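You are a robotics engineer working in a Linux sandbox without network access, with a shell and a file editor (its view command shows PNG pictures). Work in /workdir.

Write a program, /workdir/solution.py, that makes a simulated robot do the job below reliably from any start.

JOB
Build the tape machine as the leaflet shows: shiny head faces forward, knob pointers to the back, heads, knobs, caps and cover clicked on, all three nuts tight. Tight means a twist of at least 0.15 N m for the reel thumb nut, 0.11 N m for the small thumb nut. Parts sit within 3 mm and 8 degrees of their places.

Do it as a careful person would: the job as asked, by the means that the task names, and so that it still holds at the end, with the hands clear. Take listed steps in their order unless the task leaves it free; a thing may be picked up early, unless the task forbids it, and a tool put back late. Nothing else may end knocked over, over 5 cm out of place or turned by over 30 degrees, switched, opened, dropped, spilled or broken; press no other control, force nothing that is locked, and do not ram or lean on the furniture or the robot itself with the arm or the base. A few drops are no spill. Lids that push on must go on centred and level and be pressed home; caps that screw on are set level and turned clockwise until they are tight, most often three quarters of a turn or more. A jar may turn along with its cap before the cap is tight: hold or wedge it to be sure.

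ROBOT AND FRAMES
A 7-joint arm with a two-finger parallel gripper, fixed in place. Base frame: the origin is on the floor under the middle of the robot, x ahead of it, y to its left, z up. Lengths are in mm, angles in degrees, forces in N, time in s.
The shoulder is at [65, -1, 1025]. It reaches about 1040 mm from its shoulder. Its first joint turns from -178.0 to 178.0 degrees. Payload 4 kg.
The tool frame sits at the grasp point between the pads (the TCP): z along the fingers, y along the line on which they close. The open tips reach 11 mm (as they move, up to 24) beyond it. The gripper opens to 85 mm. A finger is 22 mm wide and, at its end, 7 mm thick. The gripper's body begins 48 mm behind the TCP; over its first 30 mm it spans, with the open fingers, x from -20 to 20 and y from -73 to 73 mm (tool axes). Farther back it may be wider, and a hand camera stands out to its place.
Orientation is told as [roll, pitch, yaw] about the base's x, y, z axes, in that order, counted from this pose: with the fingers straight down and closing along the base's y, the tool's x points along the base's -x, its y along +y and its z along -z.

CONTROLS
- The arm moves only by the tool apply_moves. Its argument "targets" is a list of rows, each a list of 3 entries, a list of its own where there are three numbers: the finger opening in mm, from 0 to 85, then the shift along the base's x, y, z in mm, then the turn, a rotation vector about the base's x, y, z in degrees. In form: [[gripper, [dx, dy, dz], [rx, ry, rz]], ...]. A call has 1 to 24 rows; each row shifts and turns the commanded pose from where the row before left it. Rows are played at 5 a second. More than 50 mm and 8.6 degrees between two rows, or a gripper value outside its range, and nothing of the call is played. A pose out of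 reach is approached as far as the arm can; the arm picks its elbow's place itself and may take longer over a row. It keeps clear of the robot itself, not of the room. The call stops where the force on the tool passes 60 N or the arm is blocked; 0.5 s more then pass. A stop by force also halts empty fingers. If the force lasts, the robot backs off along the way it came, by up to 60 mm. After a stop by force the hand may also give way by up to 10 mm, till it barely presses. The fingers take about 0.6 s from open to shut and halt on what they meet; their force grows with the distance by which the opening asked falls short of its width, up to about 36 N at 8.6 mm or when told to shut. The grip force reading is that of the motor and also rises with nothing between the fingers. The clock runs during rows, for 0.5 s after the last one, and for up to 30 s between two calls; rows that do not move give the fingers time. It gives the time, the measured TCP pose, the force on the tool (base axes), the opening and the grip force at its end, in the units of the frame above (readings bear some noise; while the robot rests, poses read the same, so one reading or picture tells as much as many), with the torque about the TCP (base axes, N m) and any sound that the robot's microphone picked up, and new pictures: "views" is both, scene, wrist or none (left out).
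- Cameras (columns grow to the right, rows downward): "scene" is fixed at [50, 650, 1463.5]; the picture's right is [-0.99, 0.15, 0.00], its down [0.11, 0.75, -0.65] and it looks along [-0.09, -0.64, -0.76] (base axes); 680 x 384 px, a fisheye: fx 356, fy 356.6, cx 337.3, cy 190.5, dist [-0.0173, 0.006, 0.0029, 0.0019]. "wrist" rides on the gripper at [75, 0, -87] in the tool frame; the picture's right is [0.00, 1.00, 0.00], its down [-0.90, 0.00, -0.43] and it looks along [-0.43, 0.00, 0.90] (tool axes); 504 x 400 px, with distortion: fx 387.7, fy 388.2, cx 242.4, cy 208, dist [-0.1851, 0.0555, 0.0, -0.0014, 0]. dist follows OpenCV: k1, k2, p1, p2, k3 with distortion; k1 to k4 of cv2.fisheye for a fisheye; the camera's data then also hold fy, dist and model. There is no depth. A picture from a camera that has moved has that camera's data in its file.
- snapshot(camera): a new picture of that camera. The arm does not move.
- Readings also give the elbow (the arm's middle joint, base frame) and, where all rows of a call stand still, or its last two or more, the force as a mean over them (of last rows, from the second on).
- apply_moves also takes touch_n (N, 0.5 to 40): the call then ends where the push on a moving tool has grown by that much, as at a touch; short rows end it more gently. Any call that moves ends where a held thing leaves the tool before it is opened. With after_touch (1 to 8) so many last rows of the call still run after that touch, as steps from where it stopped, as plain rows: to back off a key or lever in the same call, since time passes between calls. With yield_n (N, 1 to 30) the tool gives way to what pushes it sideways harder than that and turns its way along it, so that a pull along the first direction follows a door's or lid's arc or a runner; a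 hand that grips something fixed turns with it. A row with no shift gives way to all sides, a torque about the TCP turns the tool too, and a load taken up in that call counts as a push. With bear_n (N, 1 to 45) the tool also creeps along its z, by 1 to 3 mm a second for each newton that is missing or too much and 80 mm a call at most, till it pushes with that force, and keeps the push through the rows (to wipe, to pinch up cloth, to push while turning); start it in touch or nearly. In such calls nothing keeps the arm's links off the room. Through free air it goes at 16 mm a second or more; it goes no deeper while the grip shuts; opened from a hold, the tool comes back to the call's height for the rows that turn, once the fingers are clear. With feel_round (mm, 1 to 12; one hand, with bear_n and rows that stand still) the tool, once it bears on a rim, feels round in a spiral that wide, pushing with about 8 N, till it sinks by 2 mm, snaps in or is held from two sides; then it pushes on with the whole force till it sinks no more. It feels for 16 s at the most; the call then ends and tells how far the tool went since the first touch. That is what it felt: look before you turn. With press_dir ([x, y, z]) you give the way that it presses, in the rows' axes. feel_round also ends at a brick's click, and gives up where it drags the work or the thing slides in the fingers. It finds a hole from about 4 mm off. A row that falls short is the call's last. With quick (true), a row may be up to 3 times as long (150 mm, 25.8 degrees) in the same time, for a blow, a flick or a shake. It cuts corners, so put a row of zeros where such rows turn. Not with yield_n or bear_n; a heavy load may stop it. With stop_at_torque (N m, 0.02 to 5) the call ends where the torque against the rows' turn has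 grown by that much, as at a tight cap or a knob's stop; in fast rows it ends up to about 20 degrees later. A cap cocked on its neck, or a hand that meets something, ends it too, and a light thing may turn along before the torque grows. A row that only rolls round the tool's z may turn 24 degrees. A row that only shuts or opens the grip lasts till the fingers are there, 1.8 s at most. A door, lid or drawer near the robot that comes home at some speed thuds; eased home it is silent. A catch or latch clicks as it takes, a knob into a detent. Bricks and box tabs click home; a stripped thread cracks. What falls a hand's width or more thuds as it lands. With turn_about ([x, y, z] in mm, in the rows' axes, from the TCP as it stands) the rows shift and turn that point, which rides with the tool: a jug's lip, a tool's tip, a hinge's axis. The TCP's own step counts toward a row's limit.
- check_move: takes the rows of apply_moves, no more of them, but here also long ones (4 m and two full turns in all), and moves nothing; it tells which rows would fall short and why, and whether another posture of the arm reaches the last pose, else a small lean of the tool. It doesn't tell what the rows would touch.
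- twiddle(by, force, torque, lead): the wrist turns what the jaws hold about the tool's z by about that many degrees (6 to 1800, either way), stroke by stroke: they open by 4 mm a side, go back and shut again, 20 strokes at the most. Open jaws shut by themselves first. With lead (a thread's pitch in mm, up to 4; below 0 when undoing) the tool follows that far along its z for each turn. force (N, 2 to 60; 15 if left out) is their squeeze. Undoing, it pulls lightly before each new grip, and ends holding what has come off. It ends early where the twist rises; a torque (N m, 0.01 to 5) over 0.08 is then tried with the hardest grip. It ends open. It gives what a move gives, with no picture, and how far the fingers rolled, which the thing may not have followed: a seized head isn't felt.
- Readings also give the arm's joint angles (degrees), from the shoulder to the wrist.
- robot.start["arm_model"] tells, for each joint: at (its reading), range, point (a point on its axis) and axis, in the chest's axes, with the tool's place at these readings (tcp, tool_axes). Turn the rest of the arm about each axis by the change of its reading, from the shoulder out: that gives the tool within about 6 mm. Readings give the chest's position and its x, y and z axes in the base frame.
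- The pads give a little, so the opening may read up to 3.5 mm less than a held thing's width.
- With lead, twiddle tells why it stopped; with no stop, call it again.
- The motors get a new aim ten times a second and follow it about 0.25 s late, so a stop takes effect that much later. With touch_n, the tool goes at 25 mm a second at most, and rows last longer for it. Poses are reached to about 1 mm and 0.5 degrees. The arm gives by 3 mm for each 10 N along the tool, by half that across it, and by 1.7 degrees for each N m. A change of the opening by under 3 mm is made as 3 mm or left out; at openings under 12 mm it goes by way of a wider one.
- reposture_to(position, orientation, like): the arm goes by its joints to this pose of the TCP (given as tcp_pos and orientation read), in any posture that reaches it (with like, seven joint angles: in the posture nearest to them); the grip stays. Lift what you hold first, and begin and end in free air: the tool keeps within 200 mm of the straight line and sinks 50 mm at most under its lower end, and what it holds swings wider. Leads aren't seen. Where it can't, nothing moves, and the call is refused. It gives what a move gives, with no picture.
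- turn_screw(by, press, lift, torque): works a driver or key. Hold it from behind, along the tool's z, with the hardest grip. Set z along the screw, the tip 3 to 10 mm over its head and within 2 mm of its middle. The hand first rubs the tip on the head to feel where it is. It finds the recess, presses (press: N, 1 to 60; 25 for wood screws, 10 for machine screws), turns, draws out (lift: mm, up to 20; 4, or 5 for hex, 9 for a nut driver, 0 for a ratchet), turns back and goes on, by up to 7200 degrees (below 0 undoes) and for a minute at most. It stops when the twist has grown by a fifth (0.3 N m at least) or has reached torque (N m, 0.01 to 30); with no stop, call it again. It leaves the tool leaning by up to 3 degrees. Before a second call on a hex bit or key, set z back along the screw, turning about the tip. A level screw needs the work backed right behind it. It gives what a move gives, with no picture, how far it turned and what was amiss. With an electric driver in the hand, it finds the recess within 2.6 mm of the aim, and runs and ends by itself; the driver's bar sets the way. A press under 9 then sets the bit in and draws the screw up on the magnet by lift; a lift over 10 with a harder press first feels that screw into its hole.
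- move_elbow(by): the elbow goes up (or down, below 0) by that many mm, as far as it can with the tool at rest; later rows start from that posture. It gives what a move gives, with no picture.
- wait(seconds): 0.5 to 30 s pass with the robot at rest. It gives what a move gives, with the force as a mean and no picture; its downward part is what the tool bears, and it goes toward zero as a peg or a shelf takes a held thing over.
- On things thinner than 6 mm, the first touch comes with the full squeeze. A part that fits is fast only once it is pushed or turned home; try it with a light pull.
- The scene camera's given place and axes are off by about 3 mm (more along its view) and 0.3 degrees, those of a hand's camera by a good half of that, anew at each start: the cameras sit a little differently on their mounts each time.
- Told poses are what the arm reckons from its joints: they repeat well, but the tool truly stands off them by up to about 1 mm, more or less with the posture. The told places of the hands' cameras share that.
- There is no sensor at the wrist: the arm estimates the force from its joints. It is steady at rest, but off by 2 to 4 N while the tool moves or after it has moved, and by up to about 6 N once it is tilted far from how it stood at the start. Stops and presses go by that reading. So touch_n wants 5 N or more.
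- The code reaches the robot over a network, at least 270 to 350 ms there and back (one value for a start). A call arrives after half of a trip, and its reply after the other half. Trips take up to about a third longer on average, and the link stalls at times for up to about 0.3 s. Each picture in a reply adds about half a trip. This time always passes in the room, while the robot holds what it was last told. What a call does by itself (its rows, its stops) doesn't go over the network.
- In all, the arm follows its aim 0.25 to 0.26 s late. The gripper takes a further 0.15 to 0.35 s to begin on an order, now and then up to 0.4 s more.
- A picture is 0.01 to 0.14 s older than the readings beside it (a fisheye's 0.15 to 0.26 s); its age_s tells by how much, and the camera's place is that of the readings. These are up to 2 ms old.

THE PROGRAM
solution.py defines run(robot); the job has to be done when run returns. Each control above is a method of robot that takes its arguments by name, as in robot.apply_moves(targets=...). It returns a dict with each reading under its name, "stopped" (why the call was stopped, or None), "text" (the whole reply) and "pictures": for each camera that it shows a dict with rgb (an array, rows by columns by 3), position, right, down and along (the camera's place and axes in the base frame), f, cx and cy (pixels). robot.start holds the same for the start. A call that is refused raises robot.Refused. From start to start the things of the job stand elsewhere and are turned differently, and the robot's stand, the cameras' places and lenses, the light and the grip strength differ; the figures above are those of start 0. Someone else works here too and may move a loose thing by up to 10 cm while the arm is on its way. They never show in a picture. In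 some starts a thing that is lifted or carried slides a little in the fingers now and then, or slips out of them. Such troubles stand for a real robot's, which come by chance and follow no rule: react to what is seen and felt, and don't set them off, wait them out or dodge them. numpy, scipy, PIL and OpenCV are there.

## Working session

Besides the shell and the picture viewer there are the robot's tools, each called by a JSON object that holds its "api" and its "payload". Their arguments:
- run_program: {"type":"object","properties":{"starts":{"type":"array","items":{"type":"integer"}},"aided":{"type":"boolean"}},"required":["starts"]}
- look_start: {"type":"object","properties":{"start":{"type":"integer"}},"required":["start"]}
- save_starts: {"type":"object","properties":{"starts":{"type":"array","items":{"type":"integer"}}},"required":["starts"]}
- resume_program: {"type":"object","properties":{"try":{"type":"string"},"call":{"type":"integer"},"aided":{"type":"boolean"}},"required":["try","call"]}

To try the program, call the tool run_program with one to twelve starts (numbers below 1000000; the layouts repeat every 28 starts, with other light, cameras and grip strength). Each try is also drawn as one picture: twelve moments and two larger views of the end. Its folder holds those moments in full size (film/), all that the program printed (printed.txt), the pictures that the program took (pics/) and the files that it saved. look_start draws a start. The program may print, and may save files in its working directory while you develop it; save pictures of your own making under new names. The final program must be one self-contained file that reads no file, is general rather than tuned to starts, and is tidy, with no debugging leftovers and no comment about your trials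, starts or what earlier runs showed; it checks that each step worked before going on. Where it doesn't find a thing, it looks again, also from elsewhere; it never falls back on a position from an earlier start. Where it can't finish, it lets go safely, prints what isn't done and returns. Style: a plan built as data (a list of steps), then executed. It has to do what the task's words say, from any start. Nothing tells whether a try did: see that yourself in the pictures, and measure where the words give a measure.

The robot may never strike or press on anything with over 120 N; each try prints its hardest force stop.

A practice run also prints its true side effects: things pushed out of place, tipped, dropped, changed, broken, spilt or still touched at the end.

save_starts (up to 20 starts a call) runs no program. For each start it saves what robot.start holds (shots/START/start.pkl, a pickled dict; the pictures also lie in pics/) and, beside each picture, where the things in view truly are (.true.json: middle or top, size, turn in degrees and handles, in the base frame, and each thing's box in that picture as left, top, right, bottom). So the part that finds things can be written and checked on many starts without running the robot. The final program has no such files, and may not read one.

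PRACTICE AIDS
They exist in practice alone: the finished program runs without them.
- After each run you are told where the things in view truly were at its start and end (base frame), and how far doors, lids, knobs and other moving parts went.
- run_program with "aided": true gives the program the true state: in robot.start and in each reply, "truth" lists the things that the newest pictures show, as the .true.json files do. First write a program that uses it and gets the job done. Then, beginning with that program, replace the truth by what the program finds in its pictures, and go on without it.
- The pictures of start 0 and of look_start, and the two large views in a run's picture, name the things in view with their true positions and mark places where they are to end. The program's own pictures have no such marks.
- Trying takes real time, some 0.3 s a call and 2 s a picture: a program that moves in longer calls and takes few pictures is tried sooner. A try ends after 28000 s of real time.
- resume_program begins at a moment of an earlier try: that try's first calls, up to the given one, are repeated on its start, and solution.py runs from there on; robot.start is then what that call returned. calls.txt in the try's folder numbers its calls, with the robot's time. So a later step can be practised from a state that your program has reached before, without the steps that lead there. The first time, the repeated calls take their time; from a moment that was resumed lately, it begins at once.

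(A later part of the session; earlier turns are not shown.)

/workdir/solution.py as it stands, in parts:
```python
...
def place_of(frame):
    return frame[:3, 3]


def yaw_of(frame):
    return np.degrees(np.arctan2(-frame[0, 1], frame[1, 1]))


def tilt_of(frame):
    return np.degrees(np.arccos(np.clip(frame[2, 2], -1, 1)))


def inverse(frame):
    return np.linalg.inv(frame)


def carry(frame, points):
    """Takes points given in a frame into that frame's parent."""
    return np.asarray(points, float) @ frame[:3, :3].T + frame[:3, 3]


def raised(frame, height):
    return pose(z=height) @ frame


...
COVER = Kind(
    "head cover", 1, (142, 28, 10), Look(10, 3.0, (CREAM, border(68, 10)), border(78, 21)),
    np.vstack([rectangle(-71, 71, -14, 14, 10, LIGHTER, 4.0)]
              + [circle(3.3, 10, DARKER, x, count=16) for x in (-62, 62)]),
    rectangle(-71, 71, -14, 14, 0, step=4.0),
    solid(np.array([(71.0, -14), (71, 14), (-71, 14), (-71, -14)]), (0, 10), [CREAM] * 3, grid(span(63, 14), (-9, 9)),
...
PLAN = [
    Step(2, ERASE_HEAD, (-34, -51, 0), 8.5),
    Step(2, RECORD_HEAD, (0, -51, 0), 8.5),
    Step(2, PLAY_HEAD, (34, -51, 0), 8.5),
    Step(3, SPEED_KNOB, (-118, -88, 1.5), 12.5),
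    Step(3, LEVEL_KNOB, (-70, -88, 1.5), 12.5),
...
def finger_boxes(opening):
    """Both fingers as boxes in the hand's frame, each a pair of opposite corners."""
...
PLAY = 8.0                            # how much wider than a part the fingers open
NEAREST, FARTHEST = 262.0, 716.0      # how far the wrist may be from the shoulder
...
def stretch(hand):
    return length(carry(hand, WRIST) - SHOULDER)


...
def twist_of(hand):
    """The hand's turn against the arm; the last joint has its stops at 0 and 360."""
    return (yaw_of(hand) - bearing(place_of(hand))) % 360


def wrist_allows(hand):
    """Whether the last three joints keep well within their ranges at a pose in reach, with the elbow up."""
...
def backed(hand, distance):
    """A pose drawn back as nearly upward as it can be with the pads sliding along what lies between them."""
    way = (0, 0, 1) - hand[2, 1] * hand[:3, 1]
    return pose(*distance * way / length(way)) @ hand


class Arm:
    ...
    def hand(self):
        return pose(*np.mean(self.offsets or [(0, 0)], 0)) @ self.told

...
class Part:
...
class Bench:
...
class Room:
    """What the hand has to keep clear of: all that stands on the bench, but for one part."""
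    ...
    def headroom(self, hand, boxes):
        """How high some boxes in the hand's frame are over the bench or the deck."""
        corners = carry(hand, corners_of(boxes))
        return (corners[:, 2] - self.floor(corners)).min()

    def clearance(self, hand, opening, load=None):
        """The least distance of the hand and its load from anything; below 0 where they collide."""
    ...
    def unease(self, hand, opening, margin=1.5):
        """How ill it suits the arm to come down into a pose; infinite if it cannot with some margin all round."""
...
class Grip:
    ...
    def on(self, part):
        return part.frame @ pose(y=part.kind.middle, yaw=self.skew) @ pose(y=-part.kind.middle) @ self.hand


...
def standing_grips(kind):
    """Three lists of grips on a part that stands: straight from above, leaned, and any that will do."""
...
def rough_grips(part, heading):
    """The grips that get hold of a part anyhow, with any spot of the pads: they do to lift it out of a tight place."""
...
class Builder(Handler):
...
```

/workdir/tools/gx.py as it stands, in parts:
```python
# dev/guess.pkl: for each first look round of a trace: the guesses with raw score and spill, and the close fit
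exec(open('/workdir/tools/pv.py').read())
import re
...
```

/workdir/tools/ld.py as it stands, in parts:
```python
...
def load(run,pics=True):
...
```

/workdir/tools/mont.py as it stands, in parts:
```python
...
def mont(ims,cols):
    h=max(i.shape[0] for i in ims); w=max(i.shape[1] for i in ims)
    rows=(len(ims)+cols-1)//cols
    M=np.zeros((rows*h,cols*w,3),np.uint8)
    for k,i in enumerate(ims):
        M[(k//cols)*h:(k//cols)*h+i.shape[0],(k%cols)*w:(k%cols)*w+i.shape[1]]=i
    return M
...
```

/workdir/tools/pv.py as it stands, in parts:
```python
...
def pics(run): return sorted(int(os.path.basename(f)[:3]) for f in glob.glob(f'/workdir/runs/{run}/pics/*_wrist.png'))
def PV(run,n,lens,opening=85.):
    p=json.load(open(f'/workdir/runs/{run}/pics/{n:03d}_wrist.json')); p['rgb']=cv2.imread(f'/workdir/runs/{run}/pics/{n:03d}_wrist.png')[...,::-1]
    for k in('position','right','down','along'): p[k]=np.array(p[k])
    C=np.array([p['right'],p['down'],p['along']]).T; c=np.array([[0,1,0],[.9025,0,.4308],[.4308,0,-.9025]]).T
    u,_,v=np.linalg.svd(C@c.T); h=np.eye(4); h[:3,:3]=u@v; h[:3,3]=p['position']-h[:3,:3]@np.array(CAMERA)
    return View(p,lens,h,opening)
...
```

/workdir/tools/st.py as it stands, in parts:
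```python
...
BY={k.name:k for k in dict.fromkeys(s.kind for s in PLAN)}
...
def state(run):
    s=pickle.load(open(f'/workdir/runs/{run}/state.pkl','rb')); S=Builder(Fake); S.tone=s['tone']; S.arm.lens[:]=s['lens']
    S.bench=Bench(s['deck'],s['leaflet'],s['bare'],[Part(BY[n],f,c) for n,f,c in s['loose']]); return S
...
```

View /workdir/v/a.png

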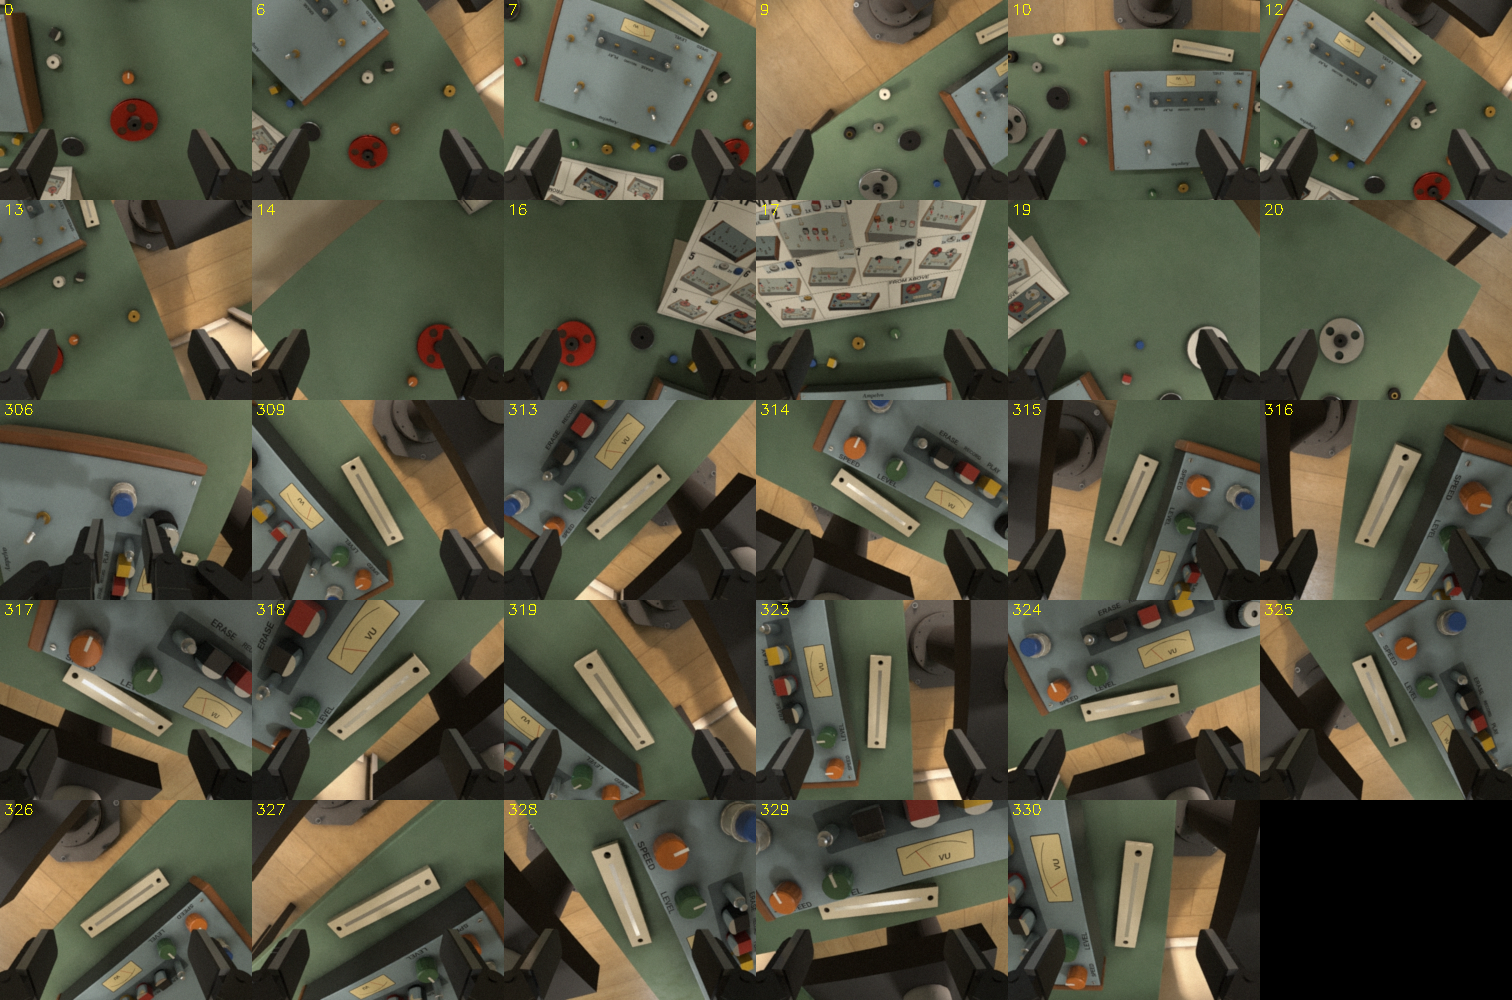

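```bash
cd /workdir; cat > /tmp/c11.py <<'EOF'
exec(open('/workdir/tools/st.py').read().split("def draw")[0])
import collections
s=pickle.load(open('/workdir/runs/017_start2811/state.pkl','rb')); print(s.keys())
S=Builder(Fake); S.bench=B=Bench(s['deck'],s['leaflet'],np.uint8(s['bare']),[Part(BY[n],f,c) for n,f,c in s['loose']])
need=[st.kind for st in PLAN[11:]]; B.loose=[p for p in B.loose if p.kind in need]; B.built=PLAN[:11]
p=[p for p in B.loose if p.kind is COVER][0]; print(place_of(p.frame),yaw_of(p.frame),place_of(B.deck),yaw_of(B.deck),carry(inverse(B.deck),p.centre))
room=Room(B,p)
def why(hand,opening):
    twist,lean=abs(twist_of(hand)-180),tilt_of(hand)
    c=min(room.clearance(backed(hand,d),w) for d,w in((0,opening),(12,opening),(30,opening),(60,opening),(0,opening-PLAY)))
    return dict(twist=round(twist),lean=round(lean),st=round(stretch(hand)),st60=round(stretch(raised(hand,60))),wr=bool(lean<20 or wrist_allows(hand)),head=round(room.headroom(hand,finger_boxes(opening)),1),c=round(c,1))
if __name__=='__main__':
  for name,G in zip('abc',standing_grips(COVER)):
    R=[(why(g.on(p),g.opening),g) for g in G]
    R.sort(key=lambda r:-r[0]['c'])
    print(name,len(G),sum(room.unease(g.on(p),g.opening)<np.inf for g in G))
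    for w,g in R[:4]+[r for r in R if min(r[0]['st'],r[0]['st60'])>=NEAREST][:6]: print('  ',w,round(g.hand[0,3]))
  G=list(rough_grips(p,yaw_of(B.deck))); R=[(why(g.on(p),g.opening),g) for g in G]; R.sort(key=lambda r:-r[0]['c'])
  print('rough',len(G),sum(room.unease(g.on(p),g.opening,g.margin)<np.inf for g in G))
  for w,g in R[:4]+[r for r in R if min(r[0]['st'],r[0]['st60'])>=NEAREST and r[0]['head']>.5][:6]: print('  ',w,round(g.hand[0,3]))
EOF
python3 /tmp/c11.py; diff <(sed -n '/^NEAREST/,/^class Trouble/p;/^def finger_boxes/,/^def sample/p' solution_025.py) <(sed -n '/^NEAREST/,/^class Trouble/p;/^def finger_boxes/,/^def sample/p' solution.py); sed -n '/^class Room/,/^# ---/p' solution_025.py; grep -n "cover" runs/017_start2811/calls.log | head
```

```text
dict_keys(['lens', 'tone', 'deck', 'leaflet', 'bare', 'loose', 'built', 'call', 'truth'])
[302.85  27.96 740.  ] 81.4148842809019 [454.87 -29.48 798.  ] -89.9746839611324 [ -57.51 -152.    -53.  ]
a 2 0
   {'twist': 105, 'lean': 0, 'st': 249, 'st60': 268, 'wr': True, 'head': np.float64(-17.3), 'c': np.float64(-8.4)} 0
   {'twist': 75, 'lean': 0, 'st': 249, 'st60': 268, 'wr': True, 'head': np.float64(-17.3), 'c': np.float64(-8.4)} 0
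b 34 0
   {'twist': 105, 'lean': 6, 'st': 243, 'st60': 262, 'wr': True, 'head': np.float64(-18.3), 'c': np.float64(-7.2)} -2
   {'twist': 75, 'lean': 6, 'st': 243, 'st60': 262, 'wr': True, 'head': np.float64(-18.3), 'c': np.float64(-7.2)} -2
   {'twist': 104, 'lean': 18, 'st': 242, 'st60': 258, 'wr': True, 'head': np.float64(-21.6), 'c': np.float64(-7.5)} -4
   {'twist': 104, 'lean': 12, 'st': 240, 'st60': 258, 'wr': True, 'head': np.float64(-19.8), 'c': np.float64(-7.5)} -5
   {'twist': 106, 'lean': 12, 'st': 275, 'st60': 290, 'wr': True, 'head': np.float64(-19.8), 'c': np.float64(-11.8)} 5
   {'twist': 106, 'lean': 18, 'st': 290, 'st60': 303, 'wr': True, 'head': np.float64(-21.6), 'c': np.float64(-11.8)} 4
   {'twist': 74, 'lean': 18, 'st': 290, 'st60': 303, 'wr': True, 'head': np.float64(-21.6), 'c': np.float64(-11.8)} 4
   {'twist': 74, 'lean': 12, 'st': 275, 'st60': 290, 'wr': True, 'head': np.float64(-19.8), 'c': np.float64(-11.8)} 5
   {'twist': 103, 'lean': 36, 'st': 268, 'st60': 273, 'wr': True, 'head': np.float64(-29.4), 'c': np.float64(-11.9)} -8
   {'twist': 77, 'lean': 36, 'st': 268, 'st60': 273, 'wr': False, 'head': np.float64(-29.4), 'c': np.float64(-11.9)} -8
c 510 0
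   {'twist': 92, 'lean': 13, 'st': 215, 'st60': 235, 'wr': True, 'head': np.float64(1.7), 'c': np.float64(2.4)} -61
   {'twist': 88, 'lean': 13, 'st': 215, 'st60': 235, 'wr': True, 'head': np.float64(1.7), 'c': np.float64(2.4)} -61
   {'twist': 92, 'lean': 8, 'st': 209, 'st60': 230, 'wr': True, 'head': np.float64(1.7), 'c': np.float64(2.1)} -58
   {'twist': 88, 'lean': 8, 'st': 209, 'st60': 230, 'wr': True, 'head': np.float64(1.7), 'c': np.float64(2.1)} -58
   {'twist': 93, 'lean': 42, 'st': 291, 'st60': 291, 'wr': True, 'head': np.float64(-13.2), 'c': np.float64(-3.9)} -66
   {'twist': 87, 'lean': 42, 'st': 291, 'st60': 291, 'wr': False, 'head': np.float64(-13.2), 'c': np.float64(-3.9)} -66
   {'twist': 87, 'lean': 48, 'st': 312, 'st60': 308, 'wr': False, 'head': np.float64(-18.6), 'c': np.float64(-4.0)} -68
   {'twist': 93, 'lean': 36, 'st': 271, 'st60': 276, 'wr': True, 'head': np.float64(-8.3), 'c': np.float64(-4.2)} -64
   {'twist': 87, 'lean': 36, 'st': 271, 'st60': 276, 'wr': False, 'head': np.float64(-8.3), 'c': np.float64(-4.2)} -64
   {'twist': 97, 'lean': 25, 'st': 262, 'st60': 275, 'wr': False, 'head': np.float64(-17.5), 'c': np.float64(-4.9)} -23
rough 3240 0
   {'twist': 89, 'lean': 12, 'st': 187, 'st60': 209, 'wr': True, 'head': np.float64(-3.2), 'c': np.float64(5.6)} -66
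   {'twist': 91, 'lean': 12, 'st': 187, 'st60': 209, 'wr': True, 'head': np.float64(-3.2), 'c': np.float64(5.6)} -66
   {'twist': 90, 'lean': 12, 'st': 187, 'st60': 209, 'wr': True, 'head': np.float64(-2.8), 'c': np.float64(5.0)} -62
   {'twist': 90, 'lean': 12, 'st': 187, 'st60': 209, 'wr': True, 'head': np.float64(-2.8), 'c': np.float64(5.0)} -62
class Room:
    """What the hand has to keep clear of: all that stands on the bench, but for one part."""

    def __init__(self, bench, but=None):
        self.floor = bench.floor
        clouds = [part.points() for part in bench.loose + bench.mounted() if part is not but]
        if bench.leaflet is not None:
            clouds += [carry(bench.leaflet, LEAFLET_FACE), carry(bench.leaflet, LEAFLET_PROP)]
        self.points = np.vstack(clouds + bench.snags + [carry(bench.deck, CHASSIS_POINTS)])

    def headroom(self, hand, boxes):
        """How high some boxes in the hand's frame are over the bench or the deck."""
        corners = carry(hand, corners_of(boxes))
        return (corners[:, 2] - self.floor(corners)).min()

    def clearance(self, hand, opening, load=None):
        """The least distance of the hand and its load from anything; below 0 where they collide."""
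        boxes = [BODY_BOXES, finger_boxes(opening)]
        if load:
            boxes.append([(load.points().min(0), load.points().max(0))])
        boxes = np.vstack(boxes)
        headroom = min(30.0, self.headroom(hand, BODY_BOXES) - 8)
        points = carry(inverse(hand), self.points[length(self.points[:, :2] - hand[:2, 3]) < 380])
        points = points[(np.abs(points[:, :2]) < 130).all(1) & (points[:, 2] > -75)]
        if not len(points):
            return headroom
        beyond = np.maximum(boxes[:, None, 0] - points, points - boxes[:, None, 1])
        distances = length(np.maximum(beyond, 0)) + np.minimum(beyond.max(-1), 0)
        return min(headroom, (distances.min(1) - 4.0 * (np.arange(len(boxes)) < len(BODY_BOXES))).min())

    def unease(self, hand, opening):
        """How ill it suits the arm to come down into a pose; infinite if it cannot."""
        twist, lean = abs(twist_of(hand) - 180), tilt_of(hand)
        if not (twist <= 160 and reachable(hand) and reachable(raised(hand, 60))
                and (lean < 20 or wrist_allows(hand)) and self.headroom(hand, finger_boxes(opening)) > 0.5):
            return np.inf
        room = 10.0
        for distance, width in ((0, opening), (12, opening), (30, opening), (60, opening), (0, max(0, opening - PLAY))):
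            room = min(room, self.clearance(backed(hand, distance), width))
            if room < 1.5:
                return np.inf
        return max(0, twist - 60) / 25 + lean / 8 - room


# ---------------------------------------------------------------- getting about and looking
428:## step 6, head cover
459:## TROUBLE 337 the head cover could not be taken up
499:## TROUBLE 376 the head cover could not be taken up
537:## TROUBLE 413 the head cover could not be taken up
```

```bash
cd /workdir; sed -n '/^def standing_grips/,/^def tipped/p' solution_025.py;  sed -n '/def choose_grip/,/def lower/p' solution_025.py; grep -n "NEAREST" solution_025.py; cat runs/025_start7011/printed.txt; python3 - <<'EOF'
exec(open('/workdir/tools/pv.py').read())
for run in ('025_start7011',):
  P=pics(run); ims=[]
  for n in P:
    if not 295<n<350: continue
    v=PV(run,n,np.zeros(10)); h=v.hand; e=Rotation.from_matrix(h[:3,:3]).as_euler('xyz',degrees=True)
    print(n,place_of(h).round(1),e.round(1),'stretch',round(stretch(h)),'twist',round(twist_of(h)))
    im=cv2.imread(f'/workdir/runs/{run}/pics/{n:03d}_wrist.png'); im=cv2.resize(im,None,fx=.5,fy=.5,interpolation=cv2.INTER_AREA); cv2.putText(im,str(n),(3,14),0,.5,(0,255,255),1); ims.append(im)
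cv2.imwrite('/workdir/v/a.png',mont(ims,6))
EOF
```

```text
def standing_grips(kind):
    """Three lists of grips on a part that stands: straight from above, leaned, and any that will do."""
    def grips(step, leans, rolls=(0,), skews=(0,), shifts=(0,)):
        return [Grip(pose(x=shift) @ kind.hold(turn, lean, roll), kind.width(turn), skew)
                for turn in kind.flats or range(0, 360, step)
                for lean, roll, skew, shift in grid(leans, rolls, skews, shifts)]

    leans = span(48, 6)
    odd = {"shifts": span(56, 28)} if kind.symmetry == 180 else {"skews": span(24, 12)} if kind.flats else {}
    rolls = [roll for roll in span(12, 6) if not roll or (kind.width() + 11) * abs(roll) / 57 < kind.wall - 5]
    return grips(10, [0]), grips(15, leans), grips(30, leans, rolls, **odd)


def tipped_grips(part, floor):
    def choose_grip(self, part, step):
        """The best grip on a part, or None, and whether that grip will also do to mount it."""
        bench, kind, room = self.bench, part.kind, Room(self.bench, part)

        def taking(grip):
            hand = grip.on(part)
            return (room.unease(hand, grip.opening) + abs(grip.skew) / 12
                    + 4 * bench.hides(place_of(part.frame), carry(hand, CAMERA))
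                    + abs(wrap(yaw_of(hand) - yaw_of(self.arm.hand))) / 300)

        def mounting(grip):
            return taking(grip) + (self.seating(step, grip, room)[0] if kind.symmetry else 0)

        def righting(grip):
            cost = taking(grip)
            return cost if cost == np.inf else cost + ways_to_rest(kind, inverse(grip.hand))[0][0] / 3

        straight, *others = standing_grips(kind)
        if tilt_of(part.frame) < UPRIGHT:
            choices = [(straight, mounting)] + [(grips, taking) for grips in (straight, *others)]
        elif kind.hub:
            choices = [(straight + others[0], righting)]
        else:
            choices = [(tipped_grips(part, bench.floor(part.centre)), righting)]
        for grips, cost in choices:
            costs = [cost(grip) for grip in grips]
            if min(costs, default=np.inf) < np.inf:
                return grips[np.argmin(costs)], cost is mounting
        return None, False

    def choose_drag(self, part):
        """Where the shut fingertips can bear on a part, and a way that takes it to where it can be gripped."""
        bench, kind, room = self.bench, part.kind, Room(self.bench, part)
        others, floor = KDTree(room.points), bench.floor(part.centre)
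        if tilt_of(part.frame) < UPRIGHT or kind.hub:
            grips = sum(standing_grips(kind)[:2], [])[::1 if kind.flats else 7]
        else:
            grips = tipped_grips(part, floor)
        hands = [(room.unease(hand, 0) + off, hand) for off in (0, 3, 6) for hand in pressing_poses(part, off)]
        hands = [hand for cost, hand in sorted(hands, key=lambda each: each[0]) if cost < np.inf]
        least = min(8, others.query(part.points())[0].min() - 2)
        for way in sorted(grid(span(160, 20), span(160, 20), [0]) @ bench.deck[:3, :3].T, key=length)[1:]:
            stages = [pose(*way * share) for share in (0.25, 0.5, 0.75, 1)]
            points = np.vstack([carry(stage, part.points()) for stage in stages])
            borne = bench.over_deck(points).all() if floor == DECK_Z else bench.bears(points)
            moved = Part(kind, stages[-1] @ part.frame)
            if (borne and others.query(points)[0].min() >= least
                    and any(room.unease(grip.on(moved), grip.opening + 8) < 5 for grip in grips)):
                for hand in hands:
                    if all(room.unease(stage @ hand, 0) < np.inf for stage in stages):
                        return hand, way
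        raise Trouble(f"there is no room to grip the {kind.name}")

    def drag(self, part, hand, way):
        arm = self.arm
        arm.set_fingers(0)
        arm.move(raised(hand, 30), raised(hand, 10))
        arm.touch_down(raised(hand, -3))
        arm.move(pose(*way) @ arm.hand, step=5, bear_n=8, press_dir=[0, 0, -1])
        part.frame = pose(*way) @ part.frame
        arm.move(raised(arm.hand, 45))

    def bar(self, hand):
        """Keeps the fingers from where they would be in a grip that has failed, so that the next try differs."""
        width = self.arm.opening
        self.bench.snags.append(carry(hand, grid([0], [-width / 2 - 4, width / 2 + 4], [2 - tip_depth(width)])))

    def straddle(self, hand):
        """Lowers the open fingers round a part."""
        arm = self.arm
        arm.move(backed(hand, 45))
        arm.move(backed(hand, 3), step=10, touch_n=10)
        if arm.reply["stopped"]:
            self.bar(hand)
            raise Trouble("something is in the way of the fingers")
        arm.move(hand, look=True)

    def close_on(self, part, grip):
        arm = self.arm
        arm.settle(grip.on(part), 0.8)
        arm.set_fingers(0, look=True)
        self.bench.loose = [other for other in self.bench.loose if other is not part]
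        if not -4 < arm.width - grip.width < 3:
            self.mirages += [part.centre] * (arm.width < grip.width / 2)
            arm.left_at = part.centre
            arm.set_fingers(grip.opening)
            raise Trouble(f"the fingers did not close on the {part.kind.name}")
        # The fingers centre the part between them and square it, if it has flats.
        held = inverse(grip.hand)
        held[[0, 2], 3] = (inverse(arm.hand) @ part.frame)[[0, 2], 3]
        arm.load, arm.left_at = replace(part, frame=held, score=0.0), None

    def lift(self):
        arm = self.arm
        arm.clicked = False
        arm.move(raised(arm.hand, 60 if self.bench.over_deck(place_of(arm.carried)) else 36), step=13)
        if arm.reply["stopped"]:
            self.let_go()
            raise Trouble("the part is stuck")

    def let_go(self):
        self.arm.unload()
        self.arm.set_fingers(self.arm.width + PLAY)

    def check_load(self, fresh=False):
        """Measures in a picture how the load sits in the fingers; unless it is fresh, it must not have shifted."""
        arm, load = self.arm, self.arm.load
        view = arm.view() if not fresh else self.bench.top_in(arm.view())
        frame, edges = gauge(view, load.kind, arm.carried)
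        shift, turn = gap(frame, arm.carried), load.kind.misturn(frame, arm.carried)
        if edges > max(0.2, 0.5 * load.score) and shift < (3 if fresh else 1.5) and turn < (25 if fresh else 6):
            load.frame, load.score = inverse(arm.hand) @ frame, edges
        elif not fresh:
            raise Trouble(f"the {load.kind.name} has shifted in the fingers")

    def take(self, part, grip, high):
        """Grips a part that stands on the bench and was seen in a view from high over it."""
        kind = part.kind
        self.straddle(grip.on(part))
        low = self.bench.top_in(self.view())
        if low.shows(part.points()).mean() > 0.4:
            if kind in TWINS and not part.certain:
                (part.kind, part.frame), part.certain = which_twin(high, low, part.frame), True
            frame, edges = refit([low], part.kind, part.frame)
            if edges < 0.12:
                part.certain = False
                raise Trouble(f"the {kind.name} is no longer there")
            part.frame = frame
        if part.kind is not kind:
            raise Trouble(f"it is not the {kind.name}")
        self.close_on(part, grip)

    def resting_place(self, step):
        """A pose of the hand that sets its load on a free spot, best so that it can go straight on to its seat."""
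        bench, load, grip, room = self.bench, self.arm.load, self.grip, Room(self.bench)
        kind, here = load.kind, place_of(self.arm.carried)
        fitting = [each for each in standing_grips(kind)[0]
                   if not kind.symmetry or self.seating(step, each, room)[0] < np.inf]
        spots = [sorted(bench.free_spots(kind.radius + margin), key=lambda spot: length(spot - here))[:600:15]
                 for margin in (55, 35, 20)]
        for ill, tilt in ways_to_rest(kind, load.frame):
            # A part that stays lying is laid crosswise, so that it can be gripped from either end.
            twists = sorted(span(150, 30) + 180, key=lambda twist: abs(twist - twist_of(self.arm.hand)) / 360
                            + (ill >= 90) * abs((pose(yaw=twist) @ tilt @ load.frame)[0, 2]))
            lowest = min(carry(tilt, load.points())[:, 2].min(),
                         carry(tilt, corners_of(finger_boxes(grip.width)))[:, 2].min() - 1)
            offset = pose(*-carry(tilt, load.centre)[:2], -lowest) @ tilt
            for hand in (pose(*spot, bearing(spot) + twist) @ offset for spot in sum(spots, []) for twist in twists):
                frame = hand @ load.frame
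                handy = (room.unease(frame @ each.hand, each.opening) < 0 for each in fitting)
                if room.unease(hand, grip.opening) < tilt_of(tilt) / 20 and (tilt_of(frame) > 2 or any(handy)):
                    return hand
        raise Trouble("there is no free spot on the bench")

    def put_down(self, step, sure=True):
        """Sets the load on the bench; unless it is sure how it sits in the fingers, it has to be traced again."""
        arm, bench, load = self.arm, self.bench, self.arm.load
        hand = self.resting_place(step)
        bench.observe(self.look(raised(hand, 55)))
        if Room(bench).clearance(hand, self.grip.opening, load) < 1.5:
            raise Trouble("the spot is no longer free")
        arm.move(raised(hand, 18))
        arm.touch_down(raised(hand, -4))
        frame, early = hand @ load.frame, arm.hand[2, 3] - hand[2, 3]
        self.let_go()
        if sure and tilt_of(frame) < 2 and frame[2, 3] < BENCH_Z + 2 and early < 10:
            bench.loose.append(replace(load, frame=upright(frame), score=1.0))
            arm.left_at = None
        arm.move(raised(arm.hand, 45))

    def fetch(self, step):
        """Takes up a part for a step; one that stands awkwardly is first moved to a better place."""
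        bench, arm = self.bench, self.arm
        part = view = None
        for _ in range(14):
            part = self.seek(step.kind, part)
            grip, straight = self.choose_grip(part, step)
            hand, way = (grip.on(part), None) if grip else self.choose_drag(part)
            hover = raised(hand, 50 + part.kind.radius)
            arm.opening = grip.opening if grip else 40.0
            if (view is None or length(place_of(hover) - place_of(arm.hand)) > 25
                    or length(turn_between(hover, arm.hand)) > 25):
                view = self.look(hover)
                there = part.verify(bench.top_in(view))
                if not there:
                    bench.loose.remove(part)
                    self.bar(hand)
                    self.look_over(place_of(part.frame), 310)
                else:
                    bench.observe(view)
                continue
            if grip:
                self.take(part, grip, view)
                if straight and (part.certain or part.kind not in TWINS):
                    self.check_load(fresh=True)
                    return self.lift()
                self.lift()
                self.put_down(step)
                if arm.left_at is not None:
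                    raise Trouble(f"the {step.kind.name} may not stand where it was set down")
            else:
                self.drag(part, hand, way)
            view = None
        raise Trouble(f"the {step.kind.name} could not be taken up")


# ---------------------------------------------------------------- building

ATTEMPTS = 14


class Builder(Handler):
    def __init__(self, robot):
        super().__init__(robot)
        self.regripped = False    # whether the part has had a second go on its post since it was brought

    def is_on_post(self, part, step):
        seat, kind = self.bench.seat(step), step.kind
        return (tilt_of(part.frame) < UPRIGHT and gap(part.frame, seat) < 2.5
                and part.frame[2, 3] - seat[2, 3] < kind.catch and kind.misturn(part.frame, seat) < 4)

    def retrieve(self, step):
        """Gets a part that has left the fingers to stand on the bench, or grips it on its post; True for that."""
        arm, bench = self.arm, self.bench
        part = self.trace(step.kind)
        if tilt_of(part.frame) < UPRIGHT and part.frame[2, 3] < BENCH_Z + 2.5:
            bench.loose.append(Part(step.kind, raised(part.frame, BENCH_Z - part.frame[2, 3]), close=True))
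            arm.left_at = None
            return False
        grip, _ = self.choose_grip(part, step)
        hand, way = (grip.on(part), None) if grip else self.choose_drag(part)
        arm.opening = grip.opening if grip else 40.0
        self.go(backed(hand, 60))
        if grip:
            self.straddle(hand)
            self.close_on(part, grip)
            if self.is_on_post(part, step) and not self.regripped:
                self.regripped = True
                return True
            self.lift()
            self.put_down(step)
        else:
            self.drag(part, hand, way)
            arm.left_at = part.centre
        if arm.left_at is not None:
            raise Trouble(f"the {step.kind.name} does not stand on the bench")
        return False

    def bring(self, step):
        """Carries the load over its seat; gives the seat as it is seen from there."""
        self.regripped = False
        _, turn = self.seating(step, self.grip, Room(self.bench))
        seat = pose(*step.seat, turn)
        self.go(upright(raised(self.bench.deck @ seat @ self.grip.hand, step.rise + 40)), look=True)
        self.check_load()
        return self.sight_deck() @ seat

    def insert(self, step, seat):
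        """Lowers the load on to its post, feeling for the hole where it catches."""
        arm, catch = self.arm, step.kind.catch

        def is_on(height):
            return (arm.clicked or arm.carried[2, 3] - seat[2, 3] < height) and gap(arm.carried, seat) < 4

        for again in range(2):
            hand = upright(seat @ self.grip.hand)
            hand = pose(*(place_of(seat) - place_of(hand @ arm.load.frame))) @ hand
            arm.move(raised(hand, step.rise + 15))
            arm.move(raised(hand, step.rise + 5), step=4)
            for _ in range(3):
                arm.touch_down(raised(hand, -4), step=2.5)
                arm.bear(10)
                if is_on(catch - 1):
                    return
                arm.bear(12, feel_round=3)
                if is_on(catch):
                    return
                if gap(arm.carried, seat) > 3:
                    break
                hand = pose(*arm.hand[:2, 3], hand[2, 3], yaw_of(hand))
            arm.move(upright(raised(arm.hand, seat[2, 3] + step.rise + 20 - arm.carried[2, 3])), step=10, look=True)
            self.check_load()
        raise Trouble(f"the {step.kind.name} does not go on")

    def press(self, kind, seat, forces):
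        """Presses on a part with shut fingertips, ever harder till it clicks; tells whether it then is home."""
        arm = self.arm
        hand = pose(*carry(seat, (0, 0, kind.height)), yaw_of(arm.hand)) @ pose(z=tip_depth(0))
        arm.move(pose(*arm.hand[:2, 3], hand[2, 3] + 26, yaw_of(hand)))
        arm.set_fingers(0)
        arm.move(raised(hand, 26), raised(hand, 12))
        arm.touch_down(raised(hand, -4))
        if arm.reply["stopped"] and arm.hand[2, 3] - hand[2, 3] < kind.catch:
            for force in forces:
                if not arm.clicked:
                    arm.push(force)
            arm.push(6)
        height = arm.hand[2, 3] - hand[2, 3]
        arm.move(raised(arm.hand, 24))
        return abs(height) < 2.5

    def click_on(self, step, seat):
        arm, kind = self.arm, step.kind
        if kind.has_pointer and not (arm.clicked or self.regripped):
            self.check_load()
            arm.move(arm.carried @ pose(yaw=yaw_of(seat) - yaw_of(arm.carried)) @ self.grip.hand, rest=1)
        for force in (16,) if kind.has_pointer else (16, 24):    # a knob turns as the fingers slide on it
            if not arm.clicked:
                arm.push(force)
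        arm.push(2)
        self.let_go()
        if not (self.press(kind, seat, (24, 34, 45)) and arm.clicked):
            raise Trouble(f"the {kind.name} does not click home")

    def screw_on(self, step, seat):
        arm, kind = self.arm, step.kind
        arm.bear(4)
        arm.unload()
        arm.opening = kind.width() + PLAY
        for _ in range(5):
            arm.call("twiddle", by=1800, lead=1.0, torque=1.4 * kind.torque, force=20)
            if arm.reply["stopped"]:
                break
        tight = "twist" in str(arm.reply["stopped"])
        if not (self.press(kind, seat, ()) and tight):
            raise Trouble(f"the {kind.name} is not tight")

    def slide_on(self, step, seat):
        self.arm.bear(2, 6)
        self.let_go()

    def inspect(self, step, seat):
        arm, kind = self.arm, step.kind
        arm.opening = max(arm.opening, min(85.0, kind.size[1] + PLAY))
        arm.move(pose(*seat[:2, 3], seat[2, 3] + step.rise + kind.height + 50, yaw_of(arm.hand)), look=True)
        frame, edges = sharpen(self.view(), kind, seat)
        if edges < 0.3 or gap(frame, seat) > 2.5 or kind.misturn(frame, seat) > 5:
            raise Trouble(f"the {kind.name} does not sit right")

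    def mount(self, step):
        """Does a step from wherever an earlier attempt at it has left off."""
        if self.arm.load:
            self.put_down(step, sure=False)
        if self.arm.left_at is not None and self.retrieve(step):
            seat = self.sight_deck() @ pose(*step.seat, yaw_of(inverse(self.bench.deck) @ self.arm.carried))
        else:
            self.fetch(step)
            seat = self.bring(step)
            self.insert(step, seat)
        {"loose": self.slide_on, "click": self.click_on, "screw": self.screw_on}[step.kind.fit](step, seat)
        self.inspect(step, seat)
        self.arm.left_at = None
        self.bench.built.append(step)
        self.bench.snags.clear()

    def persist(self, action, *arguments):
        """Tries something till it works; the last trouble is passed on."""
        for attempt in range(ATTEMPTS):
            try:
                if attempt:
                    self.back_off()
                return action(*arguments)
            except Trouble as trouble:
                if attempt == ATTEMPTS - 1:
                    raise

    def withdraw(self, step):
        """Sets down what the hand may still hold, and raises it clear of the work."""
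        arm = self.arm
        self.back_off()
        if arm.load:
            with suppress(Trouble):
                self.put_down(step)
        if arm.load:
            arm.touch_down(raised(arm.hand, BENCH_Z - 5 - arm.carried[2, 3]), step=4)
            self.let_go()
        self.back_off()
        arm.move(eased(raised(arm.hand, 60)))


def run(robot):
    builder = Builder(robot)
    step = PLAN[0]
    try:
        builder.persist(builder.take_stock)
        for step in PLAN:
            builder.persist(builder.mount, step)
        print("The tape machine is built.")
    except Trouble as trouble:
        print(f"Stopped: {trouble}.")
        print("Not done:", "; ".join(str(each) for each in PLAN if each not in builder.bench.built))
    with suppress(Trouble):
        builder.persist(builder.withdraw, step)
859:NEAREST, FARTHEST = 262.0, 716.0      # how far the wrist may be from the shoulder
888:    return NEAREST <= stretch(hand) <= FARTHEST
The tape machine is built.
308 [ 419.4 -149.6  889.5] [  0.3  -0.1 100.2] stretch 428 twist 123
309 [300.8  32.3 896.5] [  30.     0.1 -164.8] stretch 304 twist 187
316 [282.8 137.6 888.2] [  0.2 -42.1 -98.3] stretch 435 twist 230
319 [283.1 136.5 768.5] [ -0.3 -41.7 -97.1] stretch 423 twist 231
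322 [283.8 136.2 767.5] [  0.1 -41.9 -97.5] stretch 424 twist 231
325 [396.2 439.  822. ] [ -0.2 -42.1 -68.4] stretch 684 twist 239
330 [399.6 430.8 887.4] [ -0.3  -0.1 -68.6] stretch 576 twist 240
333 [398.2 433.6 766.4] [  0.2   0.3 -68.1] stretch 551 twist 240
335 [398.3 433.6 766.5] [  0.2   0.4 -68.1] stretch 551 twist 240
338 [401.9 -31.1 895.9] [ 0.1 -0.1 90.8] stretch 388 twist 96
```

View /workdir/v/a.png

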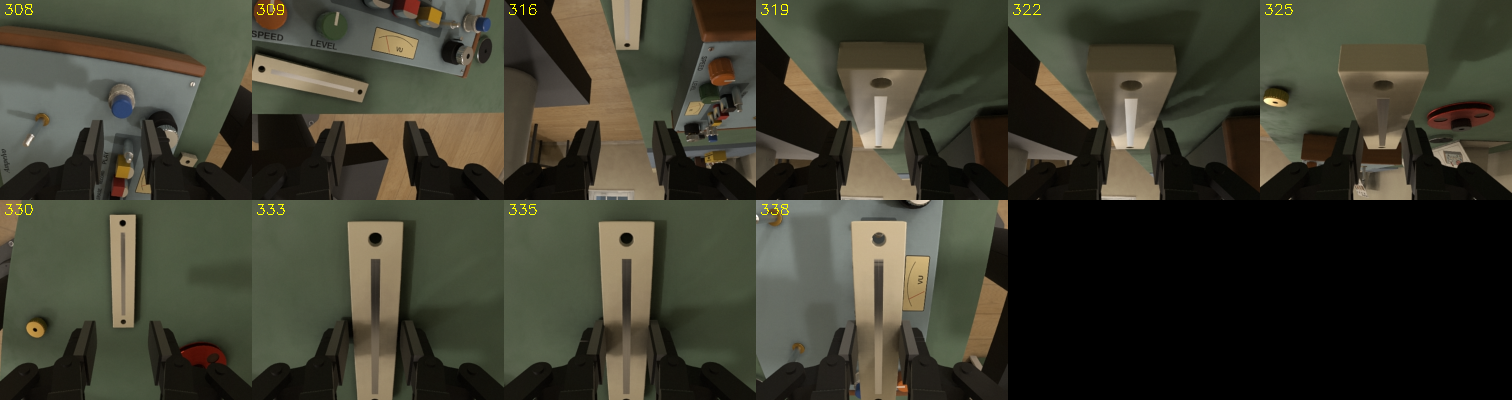

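```bash
cd /workdir; grep -l "drag\|shove" src_*/*.py; sed -n '/^def pressing_poses/,/^def unrest/p' src_025/75_grips.py; for v in 028 029; do echo "== $v"; sed -n '/^def pressing_poses/,/^def unrest/p' src_$v/75_grips.py; sed -n '/def choose_drag\|def choose_shove/,/def bar/p' src_$v/80_handle.py; done; for d in runs/*/state.pkl; do n=${d#*start}; n=${n%/*}; echo -n "$((n % 28)) "; done | tr ' ' '\n' | sort -n | uniq -c | tr '\n' ';'; grep -l "## drag\|## shove" runs/*/calls.log
```

```text
src_017/80_build.py
src_024/80_handle.py
src_024/85_build.py
src_025/80_handle.py
src_025/85_build.py
src_026/80_handle.py
src_026/85_build.py
src_028/80_handle.py
src_028/85_build.py
src_029/75_grips.py
src_029/80_handle.py
src_029/85_build.py
def pressing_poses(part, off):
    """The poses in which the shut fingertips bear on a part; leaned, they do so with an edge, off its middle."""
    top = max(part.points()[:, 2].max(), part.centre[2] + part.kind.height / 2 * part.frame[2, 2])
    tilts = np.vstack([grid(span(60, 15), [0]), grid([0], [-45, -30, -15, 15, 30, 45])])
    return [pose(*part.centre[:2], top, yaw) @ pose(off * np.sign(lean), -off * np.sign(roll), pitch=lean, roll=roll)
            @ pose(-11 * np.sign(lean), 7.5 * np.sign(roll), tip_depth(0))
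            for yaw in span(165, 15) for lean, roll in tilts]


def unrest(kind, tilt):
== 028
def pressing_poses(part, off, deck):
    """The poses in which the shut fingertips bear on a part, off its middle: flat, or leaned and with an edge."""
    top = max(part.points()[:, 2].max(), part.centre[2] + part.kind.height / 2 * part.frame[2, 2])
    tilts = np.vstack([grid(span(60, 15), [0]), grid([0], [-45, -30, -15, 15, 30, 45])])
    tips = [pose(off * np.sign(lean), -off * np.sign(roll), pitch=lean, roll=roll)
            @ pose(-11 * np.sign(lean), 7.5 * np.sign(roll)) for lean, roll in tilts]
    tips += [pose(side * (3 + 1.3 * off), pitch=side * lean) for side, lean in grid((-1, 1), (0, 6))]
    return [pose(*part.centre[:2], top, yaw_of(deck) + turn) @ tip @ pose(z=tip_depth(0))
            for turn in range(0, 360, 15) for tip in tips]


def unrest(kind, tilt):
    def choose_drag(self, part):
        """Where the shut fingertips can bear on a part, and a way that takes it to where it can be gripped."""
        bench, kind, room = self.bench, part.kind, Room(self.bench, part)
        others, floor = KDTree(room.points), bench.floor(part.centre)
        if tilt_of(part.frame) < UPRIGHT or kind.hub:
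            grips = sum(standing_grips(kind)[:2], [])[::1 if kind.flats else 7]
        else:
            grips = tipped_grips(part, floor)
        hands = [(room.unease(hand, 0) + 4 * off, hand)
                 for off in (0, 3, 6) for hand in pressing_poses(part, off, bench.deck)]
        hands = [hand for cost, hand in sorted(hands, key=lambda each: each[0]) if cost < np.inf]
        least = min(8, others.query(part.points())[0].min() - 2)
        for way in sorted(grid(span(160, 20), span(160, 20), [0]) @ bench.deck[:3, :3].T, key=length)[1:]:
            stages = [pose(*way * share) for share in (0.25, 0.5, 0.75, 1)]
            points = np.vstack([carry(stage, part.points()) for stage in stages])
            borne = bench.over_deck(points).all() if floor == DECK_Z else bench.bears(points)
            moved = Part(kind, stages[-1] @ part.frame)
            if (borne and others.query(points)[0].min() >= least
                    and any(room.unease(grip.on(moved), grip.opening + 8) < 5 for grip in grips)):
                for hand in hands:
                    if all(room.unease(stage @ hand, 0) < np.inf for stage in stages):
                        return hand, way
        raise DeadEnd(f"there is no room to grip the {kind.name}")

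    def drag(self, part, hand, way):
        arm = self.arm
        arm.set_fingers(0)
        arm.move(raised(hand, 30), raised(hand, 10))
        arm.touch_down(raised(hand, -3))
        arm.move(pose(*way) @ arm.hand, step=5, bear_n=8, press_dir=[0, 0, -1])
        part.frame = pose(*way) @ part.frame
        arm.move(raised(arm.hand, 45))

    def bar(self, hand):
== 029
    def choose_shove(self, part):
        """A shove that takes a part to where it can be gripped: from behind if there is room, or else from on top."""
        bench, kind, room = self.bench, part.kind, Room(self.bench, part)
        others, floor = KDTree(room.points), bench.floor(part.centre)
        least = min(8, others.query(part.points())[0].min() - 2)
        headings = yaw_of(bench.deck) + np.arange(0, 360, 15)
        if tilt_of(part.frame) < UPRIGHT or kind.hub:
            grips = sum(standing_grips(kind)[:2], [])[::1 if kind.flats else 7]
        else:
            grips = tipped_grips(part, floor)

        def easiest(poses):
            return sorted(((room.unease(hand, 0) + 1.5 * off, hand) for hand, off in poses), key=lambda each: each[0])

        def along(heading, hands, on_top):
            """The shortest shove on a heading that frees the part, with its cost, as a list; empty if none does."""
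            ahead, hands = pose(yaw=heading)[:3, 0], [(cost, hand) for cost, hand in hands[:12] if cost < np.inf]
            for far in range(15, 340, 15):
                moved, way = Part(kind, pose(*far * ahead) @ part.frame), (far + 5) * ahead
                hands = [(cost, hand) for cost, hand in hands if room.unease(pose(*way) @ hand, 0) < np.inf]
                beyond = moved.points() + 10 * ahead
                borne = bench.over_deck(beyond).all() if floor == DECK_Z else bench.bears(beyond)
                if not (hands and borne and others.query(moved.points())[0].min() >= least):
                    break
                if any(room.unease(grip.on(moved), grip.opening + 8) < 5 for grip in grips):
                    return [(hands[0][0] + far / 15, Shove(hands[0][1], way, on_top))]
            return []

        shoves = sum((along(heading, easiest(poses_behind(part, heading, floor)), False) for heading in headings), [])
        if not shoves:
            hands = easiest(poses_on_top(part))
            shoves = sum((along(heading, hands, True) for heading in headings), [])
        if not shoves:
            raise DeadEnd(f"there is no room to grip the {kind.name}")
        return min(shoves, key=lambda each: each[0])[1]

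    def shove(self, part, shove):
        arm, back = self.arm, -4 * shove.way / length(shove.way)
        arm.set_fingers(0)
        self.lower(shove.hand)
        if shove.on_top:
            arm.bear(8, press_dir=[0, 0, -1])
            arm.move(pose(*shove.way) @ arm.hand, step=5, bear_n=8, press_dir=[0, 0, -1])
        else:
            arm.move(pose(*shove.way) @ shove.hand, step=5, touch_n=10)
        self.note('shoved', shove.on_top, shove.way, place_of(arm.hand) - place_of(shove.hand), part.centre)
        part.frame = pose(*shove.way + back) @ part.frame
        arm.move(backed(pose(*back) @ arm.hand, 45))

    def bar(self, hand):
      5 0;      5 1;      3 2;      4 3;      8 4;      8 5;      5 6;      7 7;      4 8;      5 9;      7 10;      2 11;      4 12;      6 13;      3 14;      3 15;      5 16;      3 17;      4 18;      3 19;      7 20;      3 21;      4 22;      1 23;      3 24;      2 25;      2 26;      1 27;runs/029_start504048/calls.log
runs/029_start616004/calls.log
runs/029_start616035/calls.log
runs/029_start616038/calls.log
runs/029_start616044/calls.log
```

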